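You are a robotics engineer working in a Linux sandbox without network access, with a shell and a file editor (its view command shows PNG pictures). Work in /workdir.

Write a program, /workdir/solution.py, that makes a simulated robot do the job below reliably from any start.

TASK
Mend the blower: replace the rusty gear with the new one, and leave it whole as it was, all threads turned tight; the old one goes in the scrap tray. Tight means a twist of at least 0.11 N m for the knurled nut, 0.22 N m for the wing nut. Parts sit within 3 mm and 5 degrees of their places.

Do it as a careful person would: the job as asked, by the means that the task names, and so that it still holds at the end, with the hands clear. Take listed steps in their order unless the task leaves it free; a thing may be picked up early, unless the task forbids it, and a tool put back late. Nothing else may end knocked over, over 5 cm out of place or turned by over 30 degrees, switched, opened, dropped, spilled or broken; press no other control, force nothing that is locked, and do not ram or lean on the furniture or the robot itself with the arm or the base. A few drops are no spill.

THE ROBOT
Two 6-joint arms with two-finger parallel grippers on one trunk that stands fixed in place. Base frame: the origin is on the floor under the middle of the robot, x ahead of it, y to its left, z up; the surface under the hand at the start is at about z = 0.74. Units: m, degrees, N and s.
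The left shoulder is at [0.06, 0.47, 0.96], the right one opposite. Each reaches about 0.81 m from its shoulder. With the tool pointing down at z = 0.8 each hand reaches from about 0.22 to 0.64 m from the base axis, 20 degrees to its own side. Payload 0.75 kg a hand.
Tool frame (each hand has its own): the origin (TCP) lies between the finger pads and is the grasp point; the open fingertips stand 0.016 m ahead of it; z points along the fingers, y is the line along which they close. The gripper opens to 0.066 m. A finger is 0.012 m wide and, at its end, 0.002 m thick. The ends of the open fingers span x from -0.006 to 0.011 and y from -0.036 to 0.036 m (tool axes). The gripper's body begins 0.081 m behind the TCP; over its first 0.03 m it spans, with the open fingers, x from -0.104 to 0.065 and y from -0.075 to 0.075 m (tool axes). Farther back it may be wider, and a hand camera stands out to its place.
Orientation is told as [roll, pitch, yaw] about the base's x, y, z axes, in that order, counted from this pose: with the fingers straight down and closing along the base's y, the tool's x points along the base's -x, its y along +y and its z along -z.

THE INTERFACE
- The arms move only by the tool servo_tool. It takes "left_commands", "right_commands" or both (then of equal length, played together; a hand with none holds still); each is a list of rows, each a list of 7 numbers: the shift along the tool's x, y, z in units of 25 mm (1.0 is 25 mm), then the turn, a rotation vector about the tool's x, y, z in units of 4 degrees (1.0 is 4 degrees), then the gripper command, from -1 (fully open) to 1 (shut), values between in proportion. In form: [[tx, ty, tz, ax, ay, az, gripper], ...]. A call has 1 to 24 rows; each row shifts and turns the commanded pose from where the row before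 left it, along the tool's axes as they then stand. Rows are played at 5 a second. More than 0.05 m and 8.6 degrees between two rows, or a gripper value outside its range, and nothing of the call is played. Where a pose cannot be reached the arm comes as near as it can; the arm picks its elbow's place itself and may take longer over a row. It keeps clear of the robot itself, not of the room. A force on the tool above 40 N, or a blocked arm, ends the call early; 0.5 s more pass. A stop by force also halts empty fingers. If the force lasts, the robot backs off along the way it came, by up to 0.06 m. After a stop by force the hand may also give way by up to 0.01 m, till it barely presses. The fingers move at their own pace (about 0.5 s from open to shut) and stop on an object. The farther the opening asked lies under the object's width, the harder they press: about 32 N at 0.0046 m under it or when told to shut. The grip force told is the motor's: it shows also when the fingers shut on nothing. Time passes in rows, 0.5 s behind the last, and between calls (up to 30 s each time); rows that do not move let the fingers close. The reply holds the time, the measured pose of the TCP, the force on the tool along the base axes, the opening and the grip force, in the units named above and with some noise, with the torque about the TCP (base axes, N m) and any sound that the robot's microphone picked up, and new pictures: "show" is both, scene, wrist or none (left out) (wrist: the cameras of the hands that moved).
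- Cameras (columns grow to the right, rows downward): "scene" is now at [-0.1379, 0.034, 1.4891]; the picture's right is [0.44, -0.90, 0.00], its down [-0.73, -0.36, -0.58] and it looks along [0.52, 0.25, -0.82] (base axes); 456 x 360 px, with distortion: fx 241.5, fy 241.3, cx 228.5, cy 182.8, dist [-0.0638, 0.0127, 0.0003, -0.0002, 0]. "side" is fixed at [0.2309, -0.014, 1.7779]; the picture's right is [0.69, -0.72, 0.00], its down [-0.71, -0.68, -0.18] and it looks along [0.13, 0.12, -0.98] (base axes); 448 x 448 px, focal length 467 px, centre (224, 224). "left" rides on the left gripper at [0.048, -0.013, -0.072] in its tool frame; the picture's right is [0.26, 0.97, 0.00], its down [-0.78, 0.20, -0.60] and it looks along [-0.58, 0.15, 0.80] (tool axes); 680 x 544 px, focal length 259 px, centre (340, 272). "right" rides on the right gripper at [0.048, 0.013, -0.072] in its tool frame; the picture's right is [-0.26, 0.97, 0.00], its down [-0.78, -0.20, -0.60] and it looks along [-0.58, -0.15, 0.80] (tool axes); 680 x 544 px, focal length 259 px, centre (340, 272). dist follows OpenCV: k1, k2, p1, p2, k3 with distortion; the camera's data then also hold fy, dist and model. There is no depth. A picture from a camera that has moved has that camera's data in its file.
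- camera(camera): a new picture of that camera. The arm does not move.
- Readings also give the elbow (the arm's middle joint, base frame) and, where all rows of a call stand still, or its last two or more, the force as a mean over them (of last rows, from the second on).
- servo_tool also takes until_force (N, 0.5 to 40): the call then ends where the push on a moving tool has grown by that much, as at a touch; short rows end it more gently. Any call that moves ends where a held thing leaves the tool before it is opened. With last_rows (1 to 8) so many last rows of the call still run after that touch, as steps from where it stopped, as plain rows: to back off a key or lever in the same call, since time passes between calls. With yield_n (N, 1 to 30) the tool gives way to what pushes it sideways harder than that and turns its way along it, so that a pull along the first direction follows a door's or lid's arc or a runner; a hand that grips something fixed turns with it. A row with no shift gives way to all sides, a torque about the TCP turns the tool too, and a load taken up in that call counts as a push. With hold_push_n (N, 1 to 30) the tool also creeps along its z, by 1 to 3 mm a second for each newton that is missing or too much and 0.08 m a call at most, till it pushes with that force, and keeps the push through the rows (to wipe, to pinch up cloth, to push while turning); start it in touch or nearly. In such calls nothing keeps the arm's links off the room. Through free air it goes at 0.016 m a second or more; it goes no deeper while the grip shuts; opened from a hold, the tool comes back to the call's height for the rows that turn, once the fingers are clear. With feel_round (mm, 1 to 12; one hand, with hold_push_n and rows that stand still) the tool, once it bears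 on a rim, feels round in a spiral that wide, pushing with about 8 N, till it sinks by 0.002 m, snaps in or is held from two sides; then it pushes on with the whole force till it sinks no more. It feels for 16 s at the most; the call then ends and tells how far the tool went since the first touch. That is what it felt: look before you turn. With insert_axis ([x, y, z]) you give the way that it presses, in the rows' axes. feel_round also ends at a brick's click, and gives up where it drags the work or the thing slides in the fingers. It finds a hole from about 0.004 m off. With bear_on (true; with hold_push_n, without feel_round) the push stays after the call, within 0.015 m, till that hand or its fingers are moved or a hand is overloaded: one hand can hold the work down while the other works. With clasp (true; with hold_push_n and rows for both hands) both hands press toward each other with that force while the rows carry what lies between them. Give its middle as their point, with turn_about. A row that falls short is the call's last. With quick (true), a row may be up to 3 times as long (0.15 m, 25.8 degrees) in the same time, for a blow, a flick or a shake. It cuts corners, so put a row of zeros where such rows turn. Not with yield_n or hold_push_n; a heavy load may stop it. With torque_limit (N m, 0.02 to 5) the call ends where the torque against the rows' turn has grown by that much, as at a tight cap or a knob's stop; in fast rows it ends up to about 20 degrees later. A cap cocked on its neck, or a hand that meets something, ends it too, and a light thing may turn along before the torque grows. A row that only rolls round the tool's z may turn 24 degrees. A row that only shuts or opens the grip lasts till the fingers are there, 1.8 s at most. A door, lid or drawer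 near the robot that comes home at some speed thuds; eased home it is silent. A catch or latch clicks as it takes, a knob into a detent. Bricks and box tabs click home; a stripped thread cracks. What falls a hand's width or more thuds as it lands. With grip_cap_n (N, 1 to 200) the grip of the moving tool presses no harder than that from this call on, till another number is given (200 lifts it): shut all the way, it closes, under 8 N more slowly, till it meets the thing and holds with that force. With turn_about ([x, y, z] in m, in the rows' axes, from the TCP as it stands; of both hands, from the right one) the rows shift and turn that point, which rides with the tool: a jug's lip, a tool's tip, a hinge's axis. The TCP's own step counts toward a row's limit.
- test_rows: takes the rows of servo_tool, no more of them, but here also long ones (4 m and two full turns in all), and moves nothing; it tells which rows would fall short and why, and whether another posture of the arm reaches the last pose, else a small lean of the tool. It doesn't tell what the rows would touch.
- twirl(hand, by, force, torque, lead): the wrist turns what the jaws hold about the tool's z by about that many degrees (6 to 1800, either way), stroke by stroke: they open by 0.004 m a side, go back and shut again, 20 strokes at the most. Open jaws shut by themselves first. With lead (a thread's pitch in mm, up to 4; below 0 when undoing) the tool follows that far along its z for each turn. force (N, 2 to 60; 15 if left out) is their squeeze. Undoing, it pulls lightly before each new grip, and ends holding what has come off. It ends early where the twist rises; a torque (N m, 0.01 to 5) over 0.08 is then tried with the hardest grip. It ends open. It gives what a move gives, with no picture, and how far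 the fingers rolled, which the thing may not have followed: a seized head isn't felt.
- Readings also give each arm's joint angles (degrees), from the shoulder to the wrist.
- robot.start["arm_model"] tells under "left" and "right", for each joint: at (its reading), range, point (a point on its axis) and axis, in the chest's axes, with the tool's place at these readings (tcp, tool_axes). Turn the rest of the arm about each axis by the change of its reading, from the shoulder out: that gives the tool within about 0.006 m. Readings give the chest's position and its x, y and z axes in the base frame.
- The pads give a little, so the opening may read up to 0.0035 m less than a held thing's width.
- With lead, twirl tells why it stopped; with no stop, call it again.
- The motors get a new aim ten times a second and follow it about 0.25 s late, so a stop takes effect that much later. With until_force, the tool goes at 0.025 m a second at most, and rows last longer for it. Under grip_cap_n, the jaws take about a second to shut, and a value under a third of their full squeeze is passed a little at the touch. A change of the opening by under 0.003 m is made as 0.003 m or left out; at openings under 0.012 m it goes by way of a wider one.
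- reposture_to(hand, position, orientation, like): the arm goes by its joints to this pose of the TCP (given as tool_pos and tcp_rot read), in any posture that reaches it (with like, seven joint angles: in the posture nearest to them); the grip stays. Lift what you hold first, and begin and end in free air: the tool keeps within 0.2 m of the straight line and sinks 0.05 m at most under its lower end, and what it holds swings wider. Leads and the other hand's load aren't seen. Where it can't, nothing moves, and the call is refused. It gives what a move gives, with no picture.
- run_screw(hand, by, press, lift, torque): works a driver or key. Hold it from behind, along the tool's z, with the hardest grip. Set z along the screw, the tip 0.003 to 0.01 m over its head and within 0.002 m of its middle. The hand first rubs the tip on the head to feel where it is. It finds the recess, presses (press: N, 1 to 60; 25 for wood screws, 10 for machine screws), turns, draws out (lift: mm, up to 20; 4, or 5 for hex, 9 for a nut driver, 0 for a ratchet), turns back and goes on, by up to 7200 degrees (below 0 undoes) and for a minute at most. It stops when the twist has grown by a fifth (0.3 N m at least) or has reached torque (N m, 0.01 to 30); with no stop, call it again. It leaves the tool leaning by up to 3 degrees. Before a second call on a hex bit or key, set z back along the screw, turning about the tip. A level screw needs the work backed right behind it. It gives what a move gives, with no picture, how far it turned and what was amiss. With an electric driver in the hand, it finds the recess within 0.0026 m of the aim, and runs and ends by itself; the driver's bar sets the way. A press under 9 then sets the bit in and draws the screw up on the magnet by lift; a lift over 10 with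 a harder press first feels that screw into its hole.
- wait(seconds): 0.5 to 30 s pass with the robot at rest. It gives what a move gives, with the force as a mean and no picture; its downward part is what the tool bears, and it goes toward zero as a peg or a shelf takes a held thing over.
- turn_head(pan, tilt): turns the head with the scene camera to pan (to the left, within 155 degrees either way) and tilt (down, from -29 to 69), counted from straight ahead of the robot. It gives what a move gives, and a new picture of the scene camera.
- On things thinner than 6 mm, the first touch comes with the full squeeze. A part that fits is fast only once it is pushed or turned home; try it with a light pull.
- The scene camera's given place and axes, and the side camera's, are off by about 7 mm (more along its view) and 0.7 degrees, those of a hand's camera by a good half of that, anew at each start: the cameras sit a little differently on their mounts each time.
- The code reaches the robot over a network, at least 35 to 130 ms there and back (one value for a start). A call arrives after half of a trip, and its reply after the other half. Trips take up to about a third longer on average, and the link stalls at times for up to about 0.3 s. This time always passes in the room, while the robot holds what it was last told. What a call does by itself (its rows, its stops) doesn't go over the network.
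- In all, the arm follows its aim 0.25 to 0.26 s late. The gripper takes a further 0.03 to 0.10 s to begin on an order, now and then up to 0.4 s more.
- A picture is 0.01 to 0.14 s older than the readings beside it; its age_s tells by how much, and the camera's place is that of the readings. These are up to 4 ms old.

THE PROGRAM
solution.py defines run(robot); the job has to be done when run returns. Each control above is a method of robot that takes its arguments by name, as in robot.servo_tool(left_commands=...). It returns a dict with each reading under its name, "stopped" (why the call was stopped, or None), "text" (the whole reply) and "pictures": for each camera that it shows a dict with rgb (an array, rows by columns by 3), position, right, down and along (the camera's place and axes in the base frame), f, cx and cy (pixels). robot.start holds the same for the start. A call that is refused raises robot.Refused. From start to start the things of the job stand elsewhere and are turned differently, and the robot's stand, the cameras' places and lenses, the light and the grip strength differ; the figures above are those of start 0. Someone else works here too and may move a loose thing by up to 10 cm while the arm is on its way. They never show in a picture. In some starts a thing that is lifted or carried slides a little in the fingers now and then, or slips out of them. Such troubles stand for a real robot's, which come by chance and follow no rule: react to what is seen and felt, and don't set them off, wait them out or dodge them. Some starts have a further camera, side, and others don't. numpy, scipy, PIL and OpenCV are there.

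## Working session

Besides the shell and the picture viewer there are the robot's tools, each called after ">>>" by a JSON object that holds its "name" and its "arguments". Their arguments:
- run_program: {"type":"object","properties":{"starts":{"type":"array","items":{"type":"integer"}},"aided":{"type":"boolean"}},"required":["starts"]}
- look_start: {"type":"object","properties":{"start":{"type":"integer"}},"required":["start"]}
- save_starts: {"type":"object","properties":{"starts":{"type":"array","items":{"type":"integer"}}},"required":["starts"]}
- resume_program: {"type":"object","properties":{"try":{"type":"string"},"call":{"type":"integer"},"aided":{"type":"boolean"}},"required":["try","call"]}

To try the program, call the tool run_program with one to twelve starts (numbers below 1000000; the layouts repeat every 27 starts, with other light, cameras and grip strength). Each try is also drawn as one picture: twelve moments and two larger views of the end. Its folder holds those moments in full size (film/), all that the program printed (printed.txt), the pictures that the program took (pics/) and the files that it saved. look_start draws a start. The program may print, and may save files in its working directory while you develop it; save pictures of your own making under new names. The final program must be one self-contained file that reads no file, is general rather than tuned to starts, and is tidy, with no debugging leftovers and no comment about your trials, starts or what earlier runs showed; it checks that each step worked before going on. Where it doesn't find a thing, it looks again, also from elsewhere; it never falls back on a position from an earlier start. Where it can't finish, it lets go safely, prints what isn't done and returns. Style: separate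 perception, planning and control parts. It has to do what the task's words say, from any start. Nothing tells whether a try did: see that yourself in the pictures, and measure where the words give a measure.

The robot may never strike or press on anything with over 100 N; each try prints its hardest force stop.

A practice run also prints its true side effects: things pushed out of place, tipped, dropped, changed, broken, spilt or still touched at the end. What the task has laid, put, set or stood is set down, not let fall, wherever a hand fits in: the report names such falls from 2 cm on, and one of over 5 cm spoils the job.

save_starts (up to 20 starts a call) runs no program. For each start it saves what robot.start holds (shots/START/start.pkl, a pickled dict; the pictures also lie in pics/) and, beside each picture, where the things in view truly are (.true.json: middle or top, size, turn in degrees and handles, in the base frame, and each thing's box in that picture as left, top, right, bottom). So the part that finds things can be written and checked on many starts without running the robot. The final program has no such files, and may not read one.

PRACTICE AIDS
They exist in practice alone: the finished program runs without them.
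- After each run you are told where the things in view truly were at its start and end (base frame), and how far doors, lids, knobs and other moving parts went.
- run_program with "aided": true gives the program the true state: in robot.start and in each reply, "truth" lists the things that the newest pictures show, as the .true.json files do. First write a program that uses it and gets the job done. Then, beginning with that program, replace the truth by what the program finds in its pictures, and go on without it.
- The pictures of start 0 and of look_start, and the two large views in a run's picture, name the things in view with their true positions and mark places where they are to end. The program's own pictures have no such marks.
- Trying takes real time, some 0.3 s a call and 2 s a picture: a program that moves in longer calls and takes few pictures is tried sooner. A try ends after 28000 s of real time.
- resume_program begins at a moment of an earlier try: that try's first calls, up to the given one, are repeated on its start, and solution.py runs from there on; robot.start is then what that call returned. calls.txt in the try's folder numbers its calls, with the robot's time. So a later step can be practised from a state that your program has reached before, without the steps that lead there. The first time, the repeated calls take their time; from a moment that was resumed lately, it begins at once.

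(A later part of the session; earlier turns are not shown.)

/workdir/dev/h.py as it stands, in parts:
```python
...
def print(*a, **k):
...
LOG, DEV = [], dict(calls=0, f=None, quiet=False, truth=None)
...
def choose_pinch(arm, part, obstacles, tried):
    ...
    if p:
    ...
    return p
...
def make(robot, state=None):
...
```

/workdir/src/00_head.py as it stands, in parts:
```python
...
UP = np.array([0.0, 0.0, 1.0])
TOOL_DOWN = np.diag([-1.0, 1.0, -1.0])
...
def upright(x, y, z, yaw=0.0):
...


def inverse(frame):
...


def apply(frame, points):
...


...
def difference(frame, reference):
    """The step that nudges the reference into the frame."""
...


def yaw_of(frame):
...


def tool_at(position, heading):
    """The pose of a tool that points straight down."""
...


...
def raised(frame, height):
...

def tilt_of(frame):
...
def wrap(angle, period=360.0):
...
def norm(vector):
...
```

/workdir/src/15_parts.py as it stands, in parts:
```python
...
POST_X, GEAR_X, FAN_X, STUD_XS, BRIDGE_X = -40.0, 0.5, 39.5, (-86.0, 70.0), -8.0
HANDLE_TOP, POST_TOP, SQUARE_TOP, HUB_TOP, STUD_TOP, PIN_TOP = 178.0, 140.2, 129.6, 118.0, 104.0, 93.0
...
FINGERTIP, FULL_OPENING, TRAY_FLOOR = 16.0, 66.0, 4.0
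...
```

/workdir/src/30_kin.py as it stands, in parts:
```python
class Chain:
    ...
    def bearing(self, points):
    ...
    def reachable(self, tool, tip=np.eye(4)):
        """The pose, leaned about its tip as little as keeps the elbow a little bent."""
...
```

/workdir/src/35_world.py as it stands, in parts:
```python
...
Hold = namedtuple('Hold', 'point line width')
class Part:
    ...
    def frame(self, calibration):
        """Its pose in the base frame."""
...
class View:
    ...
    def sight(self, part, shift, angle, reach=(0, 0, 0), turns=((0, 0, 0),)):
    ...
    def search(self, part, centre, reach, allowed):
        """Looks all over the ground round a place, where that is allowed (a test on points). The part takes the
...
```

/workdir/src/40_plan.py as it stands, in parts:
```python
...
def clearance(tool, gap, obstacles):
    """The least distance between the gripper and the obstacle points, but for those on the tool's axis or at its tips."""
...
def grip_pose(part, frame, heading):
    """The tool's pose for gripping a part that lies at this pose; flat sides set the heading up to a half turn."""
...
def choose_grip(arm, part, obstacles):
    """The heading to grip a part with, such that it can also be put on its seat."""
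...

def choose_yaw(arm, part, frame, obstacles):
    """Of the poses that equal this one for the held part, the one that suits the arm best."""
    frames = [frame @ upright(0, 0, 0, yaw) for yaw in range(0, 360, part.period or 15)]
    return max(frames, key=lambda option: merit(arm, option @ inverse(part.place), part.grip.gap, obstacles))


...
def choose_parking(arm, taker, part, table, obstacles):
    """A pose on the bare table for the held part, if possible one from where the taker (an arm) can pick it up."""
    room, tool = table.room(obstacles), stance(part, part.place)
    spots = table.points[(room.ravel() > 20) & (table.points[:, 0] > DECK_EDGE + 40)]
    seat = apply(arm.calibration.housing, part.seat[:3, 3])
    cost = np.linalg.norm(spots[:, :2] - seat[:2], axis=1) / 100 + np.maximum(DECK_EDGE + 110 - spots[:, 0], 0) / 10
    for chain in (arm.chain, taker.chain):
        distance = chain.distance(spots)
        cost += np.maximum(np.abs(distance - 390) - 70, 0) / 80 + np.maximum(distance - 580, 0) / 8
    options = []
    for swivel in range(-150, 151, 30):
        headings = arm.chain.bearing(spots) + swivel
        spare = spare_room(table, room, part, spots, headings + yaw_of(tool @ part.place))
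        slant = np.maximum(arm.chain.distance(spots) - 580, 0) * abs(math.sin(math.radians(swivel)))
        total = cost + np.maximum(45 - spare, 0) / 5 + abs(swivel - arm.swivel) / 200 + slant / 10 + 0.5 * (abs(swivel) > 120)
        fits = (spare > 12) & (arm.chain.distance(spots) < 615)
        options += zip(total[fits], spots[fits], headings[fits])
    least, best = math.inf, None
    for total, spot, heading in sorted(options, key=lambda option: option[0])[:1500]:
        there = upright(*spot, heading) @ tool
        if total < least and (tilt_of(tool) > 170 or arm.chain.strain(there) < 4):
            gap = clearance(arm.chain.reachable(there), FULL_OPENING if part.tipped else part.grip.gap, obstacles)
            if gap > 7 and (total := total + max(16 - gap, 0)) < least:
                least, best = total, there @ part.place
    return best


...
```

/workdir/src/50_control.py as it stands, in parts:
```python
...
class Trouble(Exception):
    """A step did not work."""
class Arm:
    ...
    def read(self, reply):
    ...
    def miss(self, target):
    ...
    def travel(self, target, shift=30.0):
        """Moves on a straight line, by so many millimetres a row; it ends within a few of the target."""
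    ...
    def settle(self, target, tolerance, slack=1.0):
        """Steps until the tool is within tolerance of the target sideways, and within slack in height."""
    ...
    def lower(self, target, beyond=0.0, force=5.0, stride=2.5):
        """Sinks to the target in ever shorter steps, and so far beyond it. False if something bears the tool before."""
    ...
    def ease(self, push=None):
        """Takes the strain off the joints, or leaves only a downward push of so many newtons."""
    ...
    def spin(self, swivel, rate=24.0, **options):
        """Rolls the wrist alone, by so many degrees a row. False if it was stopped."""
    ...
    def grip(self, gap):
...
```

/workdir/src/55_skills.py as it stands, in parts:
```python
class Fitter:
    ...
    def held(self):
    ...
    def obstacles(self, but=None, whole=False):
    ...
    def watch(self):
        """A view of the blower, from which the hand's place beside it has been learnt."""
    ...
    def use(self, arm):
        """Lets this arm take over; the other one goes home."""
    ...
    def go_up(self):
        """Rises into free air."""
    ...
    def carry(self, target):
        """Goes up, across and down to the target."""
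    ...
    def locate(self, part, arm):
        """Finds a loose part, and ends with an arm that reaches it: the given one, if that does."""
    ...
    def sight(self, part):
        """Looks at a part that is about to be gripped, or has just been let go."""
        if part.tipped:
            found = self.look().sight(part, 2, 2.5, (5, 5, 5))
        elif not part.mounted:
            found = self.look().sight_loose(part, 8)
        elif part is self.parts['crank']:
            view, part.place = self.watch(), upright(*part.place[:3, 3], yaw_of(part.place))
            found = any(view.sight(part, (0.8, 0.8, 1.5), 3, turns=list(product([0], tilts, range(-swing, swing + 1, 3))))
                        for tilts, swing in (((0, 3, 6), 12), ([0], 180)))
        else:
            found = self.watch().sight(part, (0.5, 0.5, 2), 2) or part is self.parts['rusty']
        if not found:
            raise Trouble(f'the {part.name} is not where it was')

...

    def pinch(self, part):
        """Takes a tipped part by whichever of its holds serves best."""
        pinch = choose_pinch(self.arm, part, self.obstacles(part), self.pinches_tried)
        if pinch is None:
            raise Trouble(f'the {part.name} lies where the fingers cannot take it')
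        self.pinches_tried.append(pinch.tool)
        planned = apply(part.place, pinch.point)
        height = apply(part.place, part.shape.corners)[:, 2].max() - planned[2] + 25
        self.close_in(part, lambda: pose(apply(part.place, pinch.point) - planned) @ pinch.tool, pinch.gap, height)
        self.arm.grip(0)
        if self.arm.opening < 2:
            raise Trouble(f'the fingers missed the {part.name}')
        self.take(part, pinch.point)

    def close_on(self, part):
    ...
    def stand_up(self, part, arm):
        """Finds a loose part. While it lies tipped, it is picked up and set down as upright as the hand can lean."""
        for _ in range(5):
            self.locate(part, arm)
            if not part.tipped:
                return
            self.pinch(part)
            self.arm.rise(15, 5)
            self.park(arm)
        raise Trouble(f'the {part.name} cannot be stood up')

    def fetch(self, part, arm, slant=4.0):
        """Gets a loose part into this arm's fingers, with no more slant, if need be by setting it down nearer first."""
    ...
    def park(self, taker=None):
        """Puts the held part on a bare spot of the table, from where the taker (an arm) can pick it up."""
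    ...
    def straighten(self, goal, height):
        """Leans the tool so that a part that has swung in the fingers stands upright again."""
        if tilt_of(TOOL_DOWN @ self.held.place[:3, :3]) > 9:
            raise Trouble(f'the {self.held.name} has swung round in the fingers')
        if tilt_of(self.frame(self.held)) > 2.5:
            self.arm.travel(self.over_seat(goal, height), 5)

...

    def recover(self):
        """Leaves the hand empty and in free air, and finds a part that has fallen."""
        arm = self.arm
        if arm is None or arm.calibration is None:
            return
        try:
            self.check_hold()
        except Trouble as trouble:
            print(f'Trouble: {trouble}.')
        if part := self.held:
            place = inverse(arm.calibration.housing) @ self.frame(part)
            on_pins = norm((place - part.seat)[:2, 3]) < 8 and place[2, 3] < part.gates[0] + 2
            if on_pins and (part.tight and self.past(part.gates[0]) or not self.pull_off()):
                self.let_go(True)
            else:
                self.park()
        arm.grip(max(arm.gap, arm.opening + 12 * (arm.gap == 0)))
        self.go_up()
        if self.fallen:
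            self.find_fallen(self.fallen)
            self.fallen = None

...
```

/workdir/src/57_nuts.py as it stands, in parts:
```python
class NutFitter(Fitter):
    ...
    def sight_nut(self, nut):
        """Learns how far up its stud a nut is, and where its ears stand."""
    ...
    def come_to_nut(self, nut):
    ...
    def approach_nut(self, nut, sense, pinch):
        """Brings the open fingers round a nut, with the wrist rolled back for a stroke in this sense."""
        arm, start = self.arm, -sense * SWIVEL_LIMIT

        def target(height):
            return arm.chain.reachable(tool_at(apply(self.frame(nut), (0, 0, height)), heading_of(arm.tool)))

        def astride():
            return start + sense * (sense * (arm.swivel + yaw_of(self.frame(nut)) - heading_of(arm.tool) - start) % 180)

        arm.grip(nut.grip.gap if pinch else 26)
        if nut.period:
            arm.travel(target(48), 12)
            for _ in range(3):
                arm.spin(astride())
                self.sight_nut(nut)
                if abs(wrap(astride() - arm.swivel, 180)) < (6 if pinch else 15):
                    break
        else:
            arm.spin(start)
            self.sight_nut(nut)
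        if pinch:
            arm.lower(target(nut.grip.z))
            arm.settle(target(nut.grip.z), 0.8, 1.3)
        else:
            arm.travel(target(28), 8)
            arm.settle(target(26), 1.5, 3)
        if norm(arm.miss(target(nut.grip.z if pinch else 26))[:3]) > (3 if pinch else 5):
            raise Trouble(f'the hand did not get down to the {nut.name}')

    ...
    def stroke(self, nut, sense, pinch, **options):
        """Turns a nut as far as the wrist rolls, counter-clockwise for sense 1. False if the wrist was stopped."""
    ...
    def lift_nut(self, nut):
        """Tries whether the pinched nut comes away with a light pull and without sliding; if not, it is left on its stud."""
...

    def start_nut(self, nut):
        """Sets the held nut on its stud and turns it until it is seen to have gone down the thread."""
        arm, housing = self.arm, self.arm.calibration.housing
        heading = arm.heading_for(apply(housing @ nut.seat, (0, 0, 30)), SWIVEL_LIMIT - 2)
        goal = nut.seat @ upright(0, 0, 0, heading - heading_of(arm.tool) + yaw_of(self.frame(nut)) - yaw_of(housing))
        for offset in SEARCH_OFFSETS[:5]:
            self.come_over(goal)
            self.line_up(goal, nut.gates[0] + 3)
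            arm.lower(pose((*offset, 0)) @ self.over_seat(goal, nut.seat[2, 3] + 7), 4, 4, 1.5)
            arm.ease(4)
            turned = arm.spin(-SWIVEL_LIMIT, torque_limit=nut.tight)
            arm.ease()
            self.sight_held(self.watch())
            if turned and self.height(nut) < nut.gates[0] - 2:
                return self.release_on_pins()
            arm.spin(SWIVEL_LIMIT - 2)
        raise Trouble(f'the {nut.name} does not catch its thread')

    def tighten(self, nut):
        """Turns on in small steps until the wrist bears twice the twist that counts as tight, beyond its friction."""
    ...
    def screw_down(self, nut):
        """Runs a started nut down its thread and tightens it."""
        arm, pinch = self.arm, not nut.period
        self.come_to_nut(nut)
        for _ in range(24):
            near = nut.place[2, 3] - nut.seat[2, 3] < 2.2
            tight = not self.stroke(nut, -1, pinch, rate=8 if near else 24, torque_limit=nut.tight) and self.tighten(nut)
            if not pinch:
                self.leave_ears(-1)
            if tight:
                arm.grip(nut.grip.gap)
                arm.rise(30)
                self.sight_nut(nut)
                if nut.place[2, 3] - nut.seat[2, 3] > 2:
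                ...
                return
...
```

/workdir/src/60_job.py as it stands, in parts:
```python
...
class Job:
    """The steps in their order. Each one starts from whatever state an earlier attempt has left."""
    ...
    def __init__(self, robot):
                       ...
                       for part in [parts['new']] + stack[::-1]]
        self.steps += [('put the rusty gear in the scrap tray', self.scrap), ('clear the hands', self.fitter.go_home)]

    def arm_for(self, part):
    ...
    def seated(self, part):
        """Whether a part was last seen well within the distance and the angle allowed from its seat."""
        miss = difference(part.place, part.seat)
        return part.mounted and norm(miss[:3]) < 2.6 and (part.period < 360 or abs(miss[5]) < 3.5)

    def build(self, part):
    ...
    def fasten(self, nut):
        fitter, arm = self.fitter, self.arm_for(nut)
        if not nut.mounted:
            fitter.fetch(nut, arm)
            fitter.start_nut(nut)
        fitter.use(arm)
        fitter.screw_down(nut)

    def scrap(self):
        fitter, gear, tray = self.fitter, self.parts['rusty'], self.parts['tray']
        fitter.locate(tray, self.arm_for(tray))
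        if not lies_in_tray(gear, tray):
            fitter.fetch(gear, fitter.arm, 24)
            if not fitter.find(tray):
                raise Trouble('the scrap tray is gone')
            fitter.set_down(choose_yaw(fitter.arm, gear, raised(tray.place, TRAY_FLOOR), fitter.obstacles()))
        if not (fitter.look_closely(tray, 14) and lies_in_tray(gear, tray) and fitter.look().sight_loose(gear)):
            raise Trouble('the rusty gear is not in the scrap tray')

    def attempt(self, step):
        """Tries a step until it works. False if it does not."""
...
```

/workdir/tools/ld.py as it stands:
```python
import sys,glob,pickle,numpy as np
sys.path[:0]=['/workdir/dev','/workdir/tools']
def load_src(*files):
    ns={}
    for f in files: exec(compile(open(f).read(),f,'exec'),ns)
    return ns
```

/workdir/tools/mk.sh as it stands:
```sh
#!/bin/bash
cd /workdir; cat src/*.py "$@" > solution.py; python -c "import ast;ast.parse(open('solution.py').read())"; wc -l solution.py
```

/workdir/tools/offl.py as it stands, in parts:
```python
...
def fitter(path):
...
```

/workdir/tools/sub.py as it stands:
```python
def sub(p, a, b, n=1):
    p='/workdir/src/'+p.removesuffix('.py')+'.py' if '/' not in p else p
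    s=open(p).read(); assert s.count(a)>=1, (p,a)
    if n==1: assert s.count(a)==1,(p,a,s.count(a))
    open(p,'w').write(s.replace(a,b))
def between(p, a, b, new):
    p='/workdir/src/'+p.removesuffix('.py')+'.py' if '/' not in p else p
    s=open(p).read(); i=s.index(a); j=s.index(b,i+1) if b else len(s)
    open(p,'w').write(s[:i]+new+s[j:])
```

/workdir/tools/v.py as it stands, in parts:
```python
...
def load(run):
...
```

```bash
cd /workdir; t(){ echo "== $1 $2"; grep -v "housing doubt" runs/065_start$1/trace.txt | grep -B${3:-7} -A${4:-3} -m${5:-1} "$2" | cut -c1-175; }; t 43 "has slid" 8 8; t 43 "was stopped" 7 9;  t 37 "was stopped" 7 8 2
```

```text
== 43 has slid
 grasp inner wing nut [call 928 t 1146]
   #145 inner wing nut sup 0.87 len 348 col 0.73 d [ 0.1  0.4 -0. ] [-0.  -0.  -0.1] at [-143.1 -121.4   -0.8] yaw 0.6 tilt 0.1
    lower True n=5 miss [ 0.3 -0.8  0.4 -0. ] tool [-143.7 -121.9   22.3] sw -59 lean 0.2 op 30.1 push 0.7 Tz 0.06
   #146 inner wing nut sup 0.87 len 440 col 0.72 d [ 0.6  0.2 -1.4] [-0.  -0.1 -0.4] at [-142.5 -121.1   -2.2] yaw 0.2 tilt 0.1
    lower True n=2 miss [-0.  -0.5  0.4  0.3] tool [-143.  -121.3   16.9] sw -59 lean 0.4 op 30.1 push 1.2 Tz 0.07
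    settle True n=0 miss [-0.  -0.5  0.4  0.3] tool [-143.  -121.3   16.9] sw -59 lean 0.4 op 30.1 push 1.2 Tz 0.07
    grip 18.0 sq 22.8
    grip 2.9 sq 22.3
Trouble: the inner wing nut has slid in the fingers.
SAVED t01 call 945 t 1164.9
 recover [call 945 t 1165]
 park [call 945 t 1165]
   #148 inner wing nut (held) REJECTED sup 0.10 len 8 col 0.29 d [0.1 0.2 0.1] [-0.1  0.1 -0.2] at [-142.7 -120.6  168.2] yaw -0.1 tilt 0.8
   #148 inner wing nut (held) REJECTED sup 0.39 len 28 col 0.44 d [ 6.4 -0.6 -0.7] [  0.4 -19.9   0.6] at [-136.5 -121.3  169.6] yaw 0.8 tilt 19.7
 set_down [call 949 t 1171]
   #150 inner wing nut (held) REJECTED sup 0.04 len 3 col 0.31 d [ 0.  -0.2 -0. ] [0.3 0.  0.2] at [-172.6 -132.7   35.8] yaw 6.7 tilt 0.2
   #150 inner wing nut (held) REJECTED sup 0.30 len 18 col 0.33 d [ 5.6 -0.6 -0.3] [  0.5 -11.9   0.5] at [-167.1 -132.5   36.6] yaw 7.1 tilt 11.8
== 43 was stopped
    lower True n=2 miss [ 0.5  0.9 -0.1  0.3] tool [143.1 -91.7  39.2] sw 14 lean 0.8 op 30.1 push 1.5 Tz 0.00
    settle False n=8 miss [-0.9  0.6 -0.1  0.3] tool [142.4 -90.5  39.2] sw 14 lean 0.5 op 30.1 push -8.5 Tz -0.03
    grip 14.9 sq 22.9
   #212 rusty gear (held) sup 0.75 len 272 col 0.42 d [ 1.1 -0.5 -0.1] [0.3 0.3 0.1] at [143.8 -90.1  10.2] yaw -141.7 tilt 1.2
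 find scrap tray [call 1330 t 1691]
    grip 14.9 sq 23.0
   [1332] stopped in row 5 (right hand): the held thing left the tool; the commanded pose is now the measured one []
Trouble: the right arm was stopped on its way.
SAVED t02 call 1332 t 1693.9
 recover [call 1332 t 1694]
    grip 0.0 sq 18.0
Trouble: the rusty gear slipped out of the fingers.
 find_fallen rusty gear [call 1336 t 1699]
 find rusty gear [call 1336 t 1699]
   #213 search rusty gear True 0.67 [248.74 -77.79] cpu 3.7
   #215 recognise rusty gear True score 13.9 tilt 0 at [248. -76. 757.] true: off [-4.  2. -0.] tilt 0 cpu 9
 find scrap tray [call 1345 t 1719]
== 37 was stopped
    lower True n=3 miss [ 0.4  1.6  4.5 -0.1] tool [226.1   7.4  34.8] sw 4 lean 0.3 op 29.9 push -0.0 Tz 0.00
    settle True n=6 miss [-0.1  0.3  0.6 -0.1] tool [224.7   7.2  38.6] sw 4 lean 0.5 op 29.9 push 0.4 Tz -0.02
    grip 14.8 sq 23.8
   #201 rusty gear (held) sup 0.83 len 286 col 0.41 d [ 0.2  0.1 -0.2] [ 0.2 -0.4 -0.1] at [226.6   8.    9.9] yaw -3.7 tilt 0.8
 find scrap tray [call 1293 t 1662]
    grip 14.8 sq 24.0
   [1295] stopped in row 10 (right hand): the held thing left the tool; the commanded pose is now the measured one ['heard: thud']
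Trouble: the right arm was stopped on its way.
SAVED t01 call 1295 t 1666.9
 recover [call 1295 t 1667]
    grip 0.0 sq 18.7
Trouble: the rusty gear slipped out of the fingers.
 find_fallen rusty gear [call 1299 t 1671]
 find rusty gear [call 1299 t 1671]
   #202 search rusty gear True 0.65 [285.17  48.6 ] cpu 3.6
   #204 recognise rusty gear True score 14.9 tilt 0 at [284.  47. 758.] true: off [-7.  3. -1.] tilt 0 cpu 10
--
    lower True n=2 miss [-0.7 -1.3 -0.5 -0.2] tool [227.4   8.5  38.9] sw 114 lean 0.4 op 29.9 push 0.6 Tz 0.04
    settle True n=7 miss [ 0.5 -0.2  0.7 -0.2] tool [229.    8.   37.8] sw 114 lean 0.3 op 29.9 push -8.4 Tz -0.06
    grip 14.8 sq 24.2
   #209 rusty gear (held) sup 0.62 len 221 col 0.37 d [-0.1  0.1 -0.1] [-0.2 -0.1  0.3] at [233.9   9.5  10. ] yaw 136.1 tilt 1.1
 find scrap tray [call 1343 t 1741]
    grip 14.8 sq 24.0
   [1345] stopped in row 5 (right hand): the held thing left the tool; the commanded pose is now the measured one []
Trouble: the right arm was stopped on its way.
SAVED t02 call 1345 t 1744.8
 recover [call 1345 t 1745]
    grip 0.0 sq 18.9
Trouble: the rusty gear slipped out of the fingers.
 find_fallen rusty gear [call 1349 t 1750]
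 find rusty gear [call 1349 t 1750]
   #210 search rusty gear True 0.66 [281.63  41.82] cpu 3.4
   #212 recognise rusty gear True score 14.9 tilt 1 at [281.  42. 758.] true: off [-7.  4. -1.] tilt 0 cpu 8
```

```bash
cd /workdir; export PYTHONPATH=tools:$PYTHONPATH; python - <<'E'
from replay import *
f=fitter('runs/065_start29/t04.state'); A=f.arm
P=pickle.load(open('runs/065_start29/plays.pkl','rb'))
for p in P:
    if 1776<=p['call']<=1781:
        A.joints=p['q']; T=A.tool; print(p['call'],(inverse(f.housing)@T)[:3,3],p['force'],p['torque'],'clear %.1f'%clearance(T,52,f.obstacles(f.parts['knurl'])))
ob=f.obstacles(f.parts['knurl']); q=apply(inverse(T),ob); 
boxes = np.array([[(-30, 31, -81), (24, 54, -35)],[(24, 0, -110), (75, 40, -58)], [(-104, 0, -250), (65, 75, -81)]])
qq=q.copy(); qq[:,1]=abs(qq[:,1]); o=np.linalg.norm(np.maximum(np.maximum(boxes[:,0]-qq[:,None],qq[:,None]-boxes[:,1]),0),axis=2)
for b in range(3): i=o[:,b].argmin(); print(b,o[i,b],q[i],apply(inverse(f.housing),ob[i]))
print({k:(inverse(f.housing)@p.frame(A.calibration))[:3,3].round() for k,p in f.parts.items()})
E
python tools/v.py 065_start29 223 224 226 raw sc=560 cols=3; grep -v "housing doubt" runs/065_start29/trace.txt | grep -A14 -m1 "did not get down" | cut -c1-170
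```

```text
1776 [-171.34    1.18   23.6 ] [ 3.3 -0.6  3.7] [ 0.16  0.31 -0.03] clear 0.0
1777 [-170.92    0.48   21.39] [1.2 0.1 4. ] [ 0.14  0.27 -0.04] clear 0.0
1779 [-170.73    0.98   20.9 ] [-2.3  1.   8.2] [-0.24  0.16 -0.1 ] clear 0.0
1780 [-170.53    1.88   20.52] [-3.4  0.8 12.4] [-0.59  0.03 -0.24] clear 0.0
1781 [-170.34    2.88   20.44] [-6.4  3.7 16.3] [-1.3  -0.44 -0.46] clear 0.0
0 9.021932711181133 [ 20.48 -62.61 -83.68] [-105.06   -3.19  104.36]
1 19.582784227762616 [ 24.08 -59.58 -89.59] [-107.21   -7.42  110.24]
2 0.0 [ 18.   -74.99 -84.68] [-93.58   2.05 105.44]
{'knurl': array([-171.,    1.,   -2.]), 'crank': array([-40.,   0., 118.]), 'bridge': array([-8.,  0., 86.]), 'wheel': array([-40.,  -0.,  62.]), 'rusty': array([  67., -148.,   -1.]), 'new': array([ 0.,  0., 53.]), 'tray': array([346., -67.,  -0.]), 'inner': array([-86.,  -0.,  94.]), 'outer': array([70.,  0., 94.])}
Trouble: the hand did not get down to the knurled nut.
SAVED t04 call 1781 t 2420.2
 recover [call 1781 t 2420]
 find knurled nut [call 1783 t 2424]
   #225 knurled nut sup 0.85 len 172 col 0.83 d [-1.1  0.1 -1.4] [-0. -0.  0.] at [-170.4    1.    -3. ] yaw 179.0 tilt 0.0
 grasp knurled nut [call 1786 t 2428]
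   #226 knurled nut sup 0.86 len 251 col 0.84 d [0.3 0.5 2.5] [-0.  0.  0.] at [-170.7    0.5   -0.5] yaw 179.0 tilt 0.0
    lower True n=5 miss [ 1.1 -0.5  1.4 -0.1] tool [-171.2   -0.6   21.1] sw 41 lean 0.9 op 51.7 push 1.8 Tz 0.00
   #227 knurled nut sup 0.86 len 312 col 0.81 d [ 0.3 -0.3 -0.4] [-0. -0.  0.] at [-171.     0.8   -0.9] yaw 179.1 tilt 0.0
    lower False n=2 miss [ 0.   0.1 -2.8  0.5] tool [-170.9    0.8   20.9] sw 40 lean 0.5 op 51.7 push 8.8 Tz -0.32
    settle False n=1 miss [-1.5  0.6 -2.3  0.6] tool [-170.5    2.3   20.4] sw 40 lean 0.2 op 51.7 push 12.5 Tz -0.44
    grip 28.6 sq 28.2
   #228 knurled nut (held) sup 0.93 len 240 col 0.79 d [ 0.7 -1.1 -0.6] [0.1 0.3 0. ] at [-170.3    0.9    9.6] yaw 179.2 tilt 0.5
 start_nut knurled nut [call 1801 t 2443]
   #229 knurled nut (held) sup 0.84 len 211 col 0.83 d [ 0.  -0.2  0. ] [-0.7 -0.3 -0. ] at [-41.3   1.9 162.1] yaw -66.6 tilt 0.6
```

View /workdir/out/a.png

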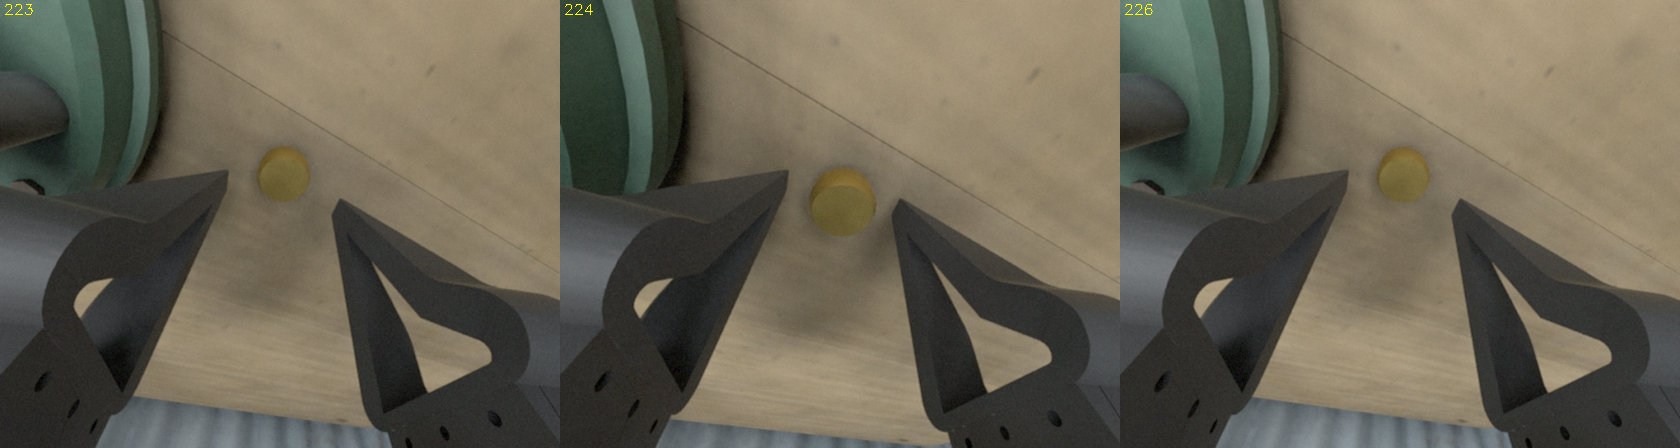

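```bash
cd /workdir; export PYTHONPATH=tools:$PYTHONPATH; python - <<'E'
from sub import *
sub('60_job','''        miss = difference(part.place, part.seat)
        return part.mounted and norm(miss[:3]) < 2.6 and (part.period < 360 or abs(miss[5]) < 3.5)
''','''        miss, droop = difference(part.place, part.seat), 0.25 * tilt_of(part.place)
        miss[2] = max(abs(miss[2]) - droop, 0)
        return part.mounted and norm(miss[:3]) < 2.6 and (part.period < 360 or abs(miss[5]) < 3.5)
''')
sub('55_skills','''            view, part.place = self.watch(), upright(*part.place[:3, 3], yaw_of(part.place))
''','''            height = part.place[2, 3] if part.place[2, 3] > HUB_TOP + 5 else HUB_TOP + 0.5
            view, part.place = self.watch(), upright(POST_X, 0, height, yaw_of(part.place))
''')
sub('57_nuts','''        else:
            arm.spin(start)
            self.sight_nut(nut)
''','''        else:
            if tilt_of(inverse(arm.tool) @ target(nut.grip.z)) > 3.5:
                arm.travel(target(nut.grip.z + 15), 5)
            arm.spin(start)
            self.sight_nut(nut)
''')
sub('55_skills','''        if tilt_of(TOOL_DOWN @ self.held.place[:3, :3]) > 9:
''','''        if tilt_of(TOOL_DOWN @ self.held.place[:3, :3]) > (5 if self.held.tight else 9):
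''')
sub('57_nuts','''    def start_nut(self, nut):
''','''    def free_if_loose(self, nut):
        """Takes off a nut that has dropped over its stud without catching the thread."""
        self.come_to_nut(nut)
        if nut.place[2, 3] - nut.seat[2, 3] < 2:
            self.approach_nut(nut, 1, True)
            self.close_on(nut)
            if self.lift_nut(nut):
                self.park()

    def start_nut(self, nut):
''')
sub('57_nuts','''        arm, pinch = self.arm, not nut.period
        self.come_to_nut(nut)
        for _ in range(24):
            near = nut.place[2, 3] - nut.seat[2, 3] < 2.2
            tight = not self.stroke(nut, -1, pinch, rate=8 if near else 24, torque_limit=nut.tight) and self.tighten(nut)
''','''        arm, pinch, idle = self.arm, not nut.period, 0
        self.come_to_nut(nut)
        for _ in range(24):
            left = nut.place[2, 3] - nut.seat[2, 3]
            if (idle := idle + (left < 0.3)) > 6:
                break
            tight = not self.stroke(nut, -1, pinch, rate=8 if left < 2.2 else 24, torque_limit=nut.tight) and self.tighten(nut)
''')
sub('60_job','''        fitter, arm = self.fitter, self.arm_for(nut)
        if not nut.mounted:
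            fitter.fetch(nut, arm)
            fitter.start_nut(nut)
        fitter.use(arm)
        fitter.screw_down(nut)
''','''        fitter, arm = self.fitter, self.arm_for(nut)
        if nut.mounted:
            fitter.use(arm)
            fitter.free_if_loose(nut)
        if not nut.mounted:
            fitter.fetch(nut, arm)
            fitter.start_nut(nut)
        fitter.screw_down(nut)

    def check_crank(self):
        """Sees to it that the crank points the way it did."""
        fitter, crank = self.fitter, self.parts['crank']
        fitter.use(self.arm_for(crank))
        for _ in range(3):
            if abs(angle := fitter.crank_turn()) < 3:
                return
            fitter.turn_crank(-angle)
        raise Trouble('the crank does not point the way it did')
''')
sub('60_job','''        self.steps += [('put the rusty gear in the scrap tray', self.scrap), ('clear the hands', self.fitter.go_home)]
''','''        self.steps += [('check the crank', self.check_crank), ('put the rusty gear in the scrap tray', self.scrap),
                       ('clear the hands', self.fitter.go_home)]
''')
sub('55_skills','''    def recover(self):
''','''    def crank_turn(self):
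        """Looks closely at the mounted crank, and gives the angle by which it is turned against its seat."""
        crank = self.parts['crank']
        self.arm.grip(FULL_OPENING)
        self.carry(grip_pose(crank, raised(self.frame(crank), 50), choose_grip(self.arm, crank, self.obstacles(crank))))
        self.sight(crank)
        return wrap(yaw_of(crank.place) - yaw_of(crank.seat))

    def turn_crank(self, angle):
        """Leads the mounted crank round by its handle."""
        arm, crank = self.arm, self.parts['crank']

        def handle():
            point = apply(self.frame(crank), (CRANK_LENGTH, 0, HANDLE_TOP - HUB_TOP))
            return arm.chain.reachable(tool_at(point, arm.chain.bearing(point)))

        self.go_up()
        self.carry(raised(handle(), 30))
        arm.lower(handle())
        arm.settle(handle(), 0.8, 2)
        arm.grip(0)
        if abs(arm.opening - 22) > 3:
            raise Trouble('the fingers did not close on the crank handle')
        count = math.ceil(abs(angle) / 6)
        for _ in range(count):
            crank.place = crank.place @ upright(0, 0, 0, angle / count)
            arm.settle(handle(), 1.0, 2)
        arm.ease()
        arm.grip(FULL_OPENING)
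        self.go_up()

    def recover(self):
''')
sub('40_plan','''            gap = clearance(arm.chain.reachable(there), FULL_OPENING if part.tipped else part.grip.gap, obstacles)
''','''            gap = min(clearance(arm.chain.reachable(there), FULL_OPENING if part.tipped else part.grip.gap, obstacles),
                      clearance(tool_at(spot + UP * part.grip.z, heading), part.grip.gap, obstacles))
''')
sub('40_plan','''def choose_yaw(arm''','''def hemmed_in(arm, part, obstacles):
    """Whether there is no room for the gripper to take a standing part by its usual grip."""
    tool = grip_pose(part, part.place, choose_grip(arm, part, obstacles))
    return clearance(arm.chain.reachable(tool), part.grip.gap, obstacles) < 1.5


def choose_yaw(arm''')
sub('55_skills','''    def pinch(self, part):
        """Takes a tipped part by whichever of its holds serves best."""
        pinch = choose_pinch(self.arm, part, self.obstacles(part), self.pinches_tried)
        if pinch is None:
            raise Trouble(f'the {part.name} lies where the fingers cannot take it')
        self.pinches_tried.append(pinch.tool)
''','''    def pinch(self, part, pinch):
        """Takes a part in a planned way other than by its usual grip."""
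        part.tipped = True
        self.pinches_tried.append(pinch.tool)
''')
sub('55_skills','''        """Finds a loose part. While it lies tipped, it is picked up and set down as upright as the hand can lean."""
        for _ in range(5):
            self.locate(part, arm)
            if not part.tipped:
                return
            self.pinch(part)
''','''        """Finds a loose part. While it is tipped or hemmed in, it is picked up and set down as upright as the hand can lean."""
        for _ in range(5):
            self.locate(part, arm)
            awkward = part.tipped or hemmed_in(self.arm, part, self.obstacles(part))
            pinch = awkward and choose_pinch(self.arm, part, self.obstacles(part), self.pinches_tried)
            if not pinch:
                if part.tipped:
                    raise Trouble(f'the {part.name} lies where the fingers cannot take it')
                return
            self.pinch(part, pinch)
''')
E
grep -n "HANDLE_TOP\|78\.5" src/*.py | cut -c1-170; sed -n 1,108p src/00_head.py | grep -n "def wrap" -A3; grep -n "17 - len" dev/h.py
```

```text
src/15_parts.py:5:HANDLE_TOP, POST_TOP, SQUARE_TOP, HUB_TOP, STUD_TOP, PIN_TOP = 178.0, 140.2, 129.6, 118.0, 104.0, 93.0
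src/15_parts.py:103:    shape.lathe([(7.8, 8), (11.5, 38), (10.5, 54), (6, 58)], 'handle', (78.5, 0))
src/35_world.py:57:                      holds=[Hold((0, 0, 7), along_y, 31.4), Hold((78.5, 0, 42), along_x, 22), Hold((78.5, 0, 42), along_y, 22),
src/55_skills.py:91:        return TABLE_TOP + (HANDLE_TOP if self.parts['crank'].mounted else POST_TOP) + 25 + max(hang, FINGERTIP)
src/55_skills.py:445:            point = apply(self.frame(crank), (CRANK_LENGTH, 0, HANDLE_TOP - HUB_TOP))
85:def wrap(angle, period=360.0):
86-    return (angle + period / 2) % period - period / 2
87-
88-
136:    if job.steps and step is job.steps[0][1]: save(job.fitter, 's%02d' % (17 - len(job.steps)))
```

```bash
cd /workdir; export PYTHONPATH=tools:$PYTHONPATH; sed -n 1,12p src/15_parts.py; python - <<'E'
from sub import *
sub('15_parts',"(78.5, 0))","(CRANK_LENGTH, 0))")
sub('35_world','''                      holds=[Hold((0, 0, 7), along_y, 31.4), Hold((78.5, 0, 42), along_x, 22), Hold((78.5, 0, 42), along_y, 22),
                             Hold((35, 0, 4), along_y, 15), Hold((35, 0, 4), along_z, 7.8)]),
''','''                      holds=[Hold((0, 0, 7), along_y, 31.4), Hold((35, 0, 4), along_y, 15), Hold((35, 0, 4), along_z, 7.8),
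                             Hold((CRANK_LENGTH, 0, 42), along_x, 22), Hold((CRANK_LENGTH, 0, 42), along_y, 22)]),
''')
sub('15_parts',"HANDLE_TOP, POST_TOP,","CRANK_LENGTH = 78.5\nHANDLE_TOP, POST_TOP,")
E
sed -i "s/17 - len(job.steps)/18 - len(job.steps)/" dev/h.py
cat > dev/res.py <<'E'
@guarded
def run(robot):
    f = make(robot, '/workdir/runs/065_start32/s15.state'); job = DEV['job']
    job.steps = Job.__new__(Job) and [('check the crank', job.check_crank), ('clear', f.go_home)]
    job.run()
E
tools/mk.sh dev/h.py dev/res.py
```

```text
TABLE_TOP = 740.0
POST_X, GEAR_X, FAN_X, STUD_XS, BRIDGE_X = -40.0, 0.5, 39.5, (-86.0, 70.0), -8.0
HANDLE_TOP, POST_TOP, SQUARE_TOP, HUB_TOP, STUD_TOP, PIN_TOP = 178.0, 140.2, 129.6, 118.0, 104.0, 93.0
HOUSING_TOP, WHEEL_HEIGHT, THREAD_PITCH, THREAD_LENGTH = 50.0, 67.6, 1.25, 6 * 360


def finger_outline(opening, length=1.0):
    """The tapering ends of both fingers in the tool's frame; length is the share of the taper to model."""
    shape = Shape()
    for side in (-1, 1):
2507 solution.py
```

>>> {"name": "resume_program", "arguments": {"try": "065_start32", "call": 1821, "aided": true}}

```text
start 32: the program ran to its end; ended at 2116 s after 39 calls; force stops 0; side effects: none; picture: runs/066_start32/film.png
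truly, at the start (base frame, m): blower housing middle [0.458, 0.094, 0.81], turned -86.0 degrees; new gear middle [0.49, 0.281, 0.757], turned 122.0 degrees; crank wheel middle [0.454, 0.154, 0.836], turned -86.0 degrees; gear bridge middle [0.456, 0.122, 0.83], turned -86.0 degrees; crank middle [0.416, 0.151, 0.886], turned -176.0 degrees; knurled nut middle [0.454, 0.154, 0.879], turned -86.0 degrees; wing nut middle [0.45, 0.2, 0.846], turned -86.0 degrees; wing nut middle [0.461, 0.044, 0.846], turned -86.0 degrees; rusty gear middle [0.456, 0.113, 0.808], turned -86.0 degrees; tray top [0.524, -0.208, 0.744], turned -116.0 degrees; scrap tray middle [0.524, -0.208, 0.754], turned -116.0 degrees
truly, at the end (base frame, m): blower housing middle [0.458, 0.094, 0.81], turned -86.0 degrees; new gear middle [0.457, 0.113, 0.808], turned -111.0 degrees; crank wheel middle [0.454, 0.154, 0.836], turned -89.0 degrees; gear bridge middle [0.456, 0.122, 0.83], turned -86.0 degrees; crank middle [0.416, 0.152, 0.886], turned -178.0 degrees; knurled nut middle [0.454, 0.154, 0.88], turned 126.0 degrees; wing nut middle [0.451, 0.2, 0.846], turned 106.0 degrees; wing nut middle [0.461, 0.044, 0.846], turned 92.0 degrees; rusty gear middle [0.336, -0.037, 0.757], turned -151.0 degrees; tray top [0.524, -0.208, 0.744], turned -116.0 degrees
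```

```bash
cd /workdir; cut -c1-170 runs/066_start32/trace.txt
```

```text
SAVED s16 call 1821 t 2073.9
   #0 housing doubt 0.1 sup 0.84 len 689 [0.1 0.1 0. ] [0. 0. 0.] cpu 0.0
   #0 crank sup 0.80 len 476 col 0.79 d [-0.1 -0.3  0.5] [ 0.4  1.4 -9.3] at [-40.3   0.1 119. ] yaw -98.8 tilt 1.5
    lower True n=6 miss [ 1.1 -0.1  0.6  0.1] tool [-53.  -80.  176.4] sw 1 lean 0.6 op 66.0 push 1.4 Tz 0.03
    settle True n=7 miss [-0.5 -0.2 -0.8  0.1] tool [-53.  -78.4 177.8] sw 0 lean 0.7 op 66.0 push -8.2 Tz -0.04
    grip 20.7 sq 33.0
    settle True n=4 miss [ 0.  -0.3 -0.9 -0.3] tool [-47.2 -79.6 178. ] sw 1 lean 1.9 op 20.9 push 2.0 Tz 0.24
    settle True n=4 miss [-0.1  0.6  0.3 -0.1] tool [-40.2 -79.8 176.8] sw 1 lean 3.4 op 20.9 push 7.8 Tz 0.27
   #1 housing doubt 0.1 sup 0.85 len 727 [ 0.1 -0.3  0.3] [-0. -0.  0.] cpu 0.0
   #1 crank sup 0.65 len 356 col 0.77 d [-0.  -0.   0.8] [-1.5 -0.6 -1.3] at [-40.    0.  119.3] yaw -91.3 tilt 1.6
Done: check the crank.
SAVED s17 call 1857 t 2109.1
Done: clear.
```

```bash
cd /workdir; python - <<'E'
import glob,re
for d in sorted(glob.glob('runs/06[45]_*')):
    T=open(d+'/trace.txt').read().split('\n'); out=[]
    for i,l in enumerate(T):
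        if l.startswith(' tighten'):
            free=[float(re.search(r'Tz (\S+)',x)[1]) for x in T[max(i-40,0):i-2] if x.startswith('  unwound')][-3:]
            seq=[]
            for x in T[i+1:]:
                if x.startswith('  unwound'): seq.append(float(re.search(r'Tz (\S+)',x)[1]))
                elif not x.startswith('   ['): break
            out.append('%s free %s n=%d %s'%(l.split()[1][:3],'%.2f'%max(free or [0]),len(seq),' '.join('%.2f'%s for s in seq[-5:])))
    print(d[5:].ljust(12),' | '.join(out))
E
```

```text
064_start11  out free 0.12 n=6 -0.01 0.05 0.14 0.34 0.61 | inn free 0.09 n=3 0.16 0.42 0.60 | knu free 0.08 n=6 0.17 0.15 0.16 0.26 0.38
064_start12  out free 0.07 n=5 0.17 0.40 0.47 0.49 0.56 | inn free 0.11 n=4 0.23 0.41 0.51 0.53 | knu free 0.03 n=8 0.24 0.25 0.25 0.21 0.37
064_start13  out free 0.09 n=6 0.37 0.38 0.49 0.52 0.56 | inn free 0.09 n=4 0.08 0.29 0.45 0.53 | knu free 0.01 n=9 0.21 0.30 0.25 0.29 0.37
064_start16  out free 0.10 n=6 0.37 0.49 0.48 0.50 0.59 | inn free 0.10 n=3 0.25 0.46 0.54 | knu free 0.06 n=6 0.21 0.22 0.24 0.29 0.37
064_start26  out free 0.08 n=7 0.45 0.50 0.49 0.52 0.59 | inn free 0.12 n=5 0.28 0.44 0.44 0.50 0.56 | knu free 0.10 n=9 0.21 0.21 0.24 0.26 0.36
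064_start4   out free 0.06 n=6 0.38 0.38 0.45 0.44 0.53 | inn free 0.05 n=5 0.21 0.34 0.48 0.43 0.56 | knu free 0.06 n=7 0.23 0.25 0.25 0.28 0.42
064_start44  out free 0.11 n=5 0.13 0.40 0.44 0.52 0.57 | inn free 0.07 n=4 0.18 0.39 0.51 0.57 | knu free 0.05 n=5 0.18 0.25 0.28 0.23 0.37
064_start46  out free 0.11 n=5 0.16 0.38 0.42 0.44 0.55 | inn free 0.04 n=5 0.20 0.37 0.40 0.50 0.53 | knu free 0.07 n=8 0.26 0.27 0.29 0.28 0.43
064_start49  out free 0.11 n=6 0.35 0.45 0.48 0.51 0.59 | inn free 0.07 n=4 0.11 0.34 0.51 0.56 | knu free 0.02 n=6 0.26 0.25 0.29 0.27 0.34
064_start51  out free 0.08 n=8 0.39 0.40 0.43 0.47 0.58 | inn free 0.10 n=3 0.18 0.37 0.61 | knu free 0.08 n=7 0.26 0.21 0.27 0.22 0.38
064_start6   out free 0.11 n=7 0.45 0.50 0.50 0.50 0.60 | inn free 0.08 n=4 0.15 0.37 0.50 0.55 | knu free 0.03 n=10 0.29 0.25 0.27 0.30 0.42
064_start9   
065_start27  out free 0.09 n=7 0.39 0.36 0.50 0.50 0.53 | inn free 0.10 n=4 0.07 0.13 0.30 0.56 | knu free 0.06 n=5 0.23 0.26 0.21 0.19 0.31
065_start28  out free 0.07 n=12 0.19 0.27 0.14 0.12 -0.02 | out free 0.14 n=5 0.03 0.03 0.14 0.50 0.63 | inn free 0.08 n=5 0.16 0.29 0.45 0.50 0.54 | knu free 0.05 n=8 0.22 0.29 0.28 0.29 0.34
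065_start29  out free 0.12 n=7 0.43 0.43 0.52 0.51 0.61 | inn free 0.06 n=4 0.18 0.43 0.47 0.53 | knu free 0.06 n=5 0.19 0.22 0.28 0.29 0.38
065_start30  out free 0.08 n=4 0.20 0.42 0.48 0.54 | inn free 0.10 n=4 0.24 0.46 0.48 0.54
065_start32  out free 0.05 n=6 0.39 0.43 0.43 0.52 0.55 | inn free 0.09 n=5 0.19 0.37 0.40 0.48 0.54 | knu free 0.03 n=163 0.06 0.03 0.05 0.08 0.06 | knu free 0.08 n=54 0.21 0.24 0.28 0.26 0.31
065_start34  out free 0.07 n=6 0.31 0.41 0.48 0.51 0.60 | inn free 0.03 n=6 0.35 0.45 0.44 0.49 0.53 | knu free 0.06 n=8 0.27 0.25 0.24 0.30 0.31
065_start35  out free 0.07 n=5 0.09 0.25 0.39 0.49 0.54 | inn free 0.08 n=6 0.18 0.41 0.47 0.52 0.59 | knu free 0.08 n=9 0.22 0.26 0.25 0.27 0.33
065_start36  out free 0.11 n=4 0.22 0.44 0.51 0.57 | inn free 0.12 n=6 0.32 0.36 0.43 0.44 0.56 | knu free 0.11 n=7 0.19 0.27 0.20 0.21 0.35
065_start37  out free 0.10 n=3 0.15 0.49 0.53 | inn free 0.08 n=3 0.28 0.47 0.61 | knu free 0.06 n=7 0.25 0.28 0.25 0.30 0.36
065_start40  out free 0.05 n=6 0.38 0.35 0.45 0.49 0.58 | inn free 0.10 n=6 0.34 0.44 0.45 0.48 0.57 | knu free 0.06 n=5 0.22 0.20 0.23 0.25 0.44
065_start43  out free 0.05 n=7 0.44 0.42 0.47 0.51 0.57 | inn free 0.07 n=6 0.43 0.47 0.51 0.51 0.59 | knu free 0.05 n=7 0.24 0.19 0.26 0.25 0.36
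065_start53  out free 0.13 n=5 0.18 0.46 0.48 0.49 0.62 | inn free 0.08 n=5 0.17 0.38 0.44 0.49 0.54 | knu free 0.08 n=8 0.24 0.27 0.30 0.23 0.33
```

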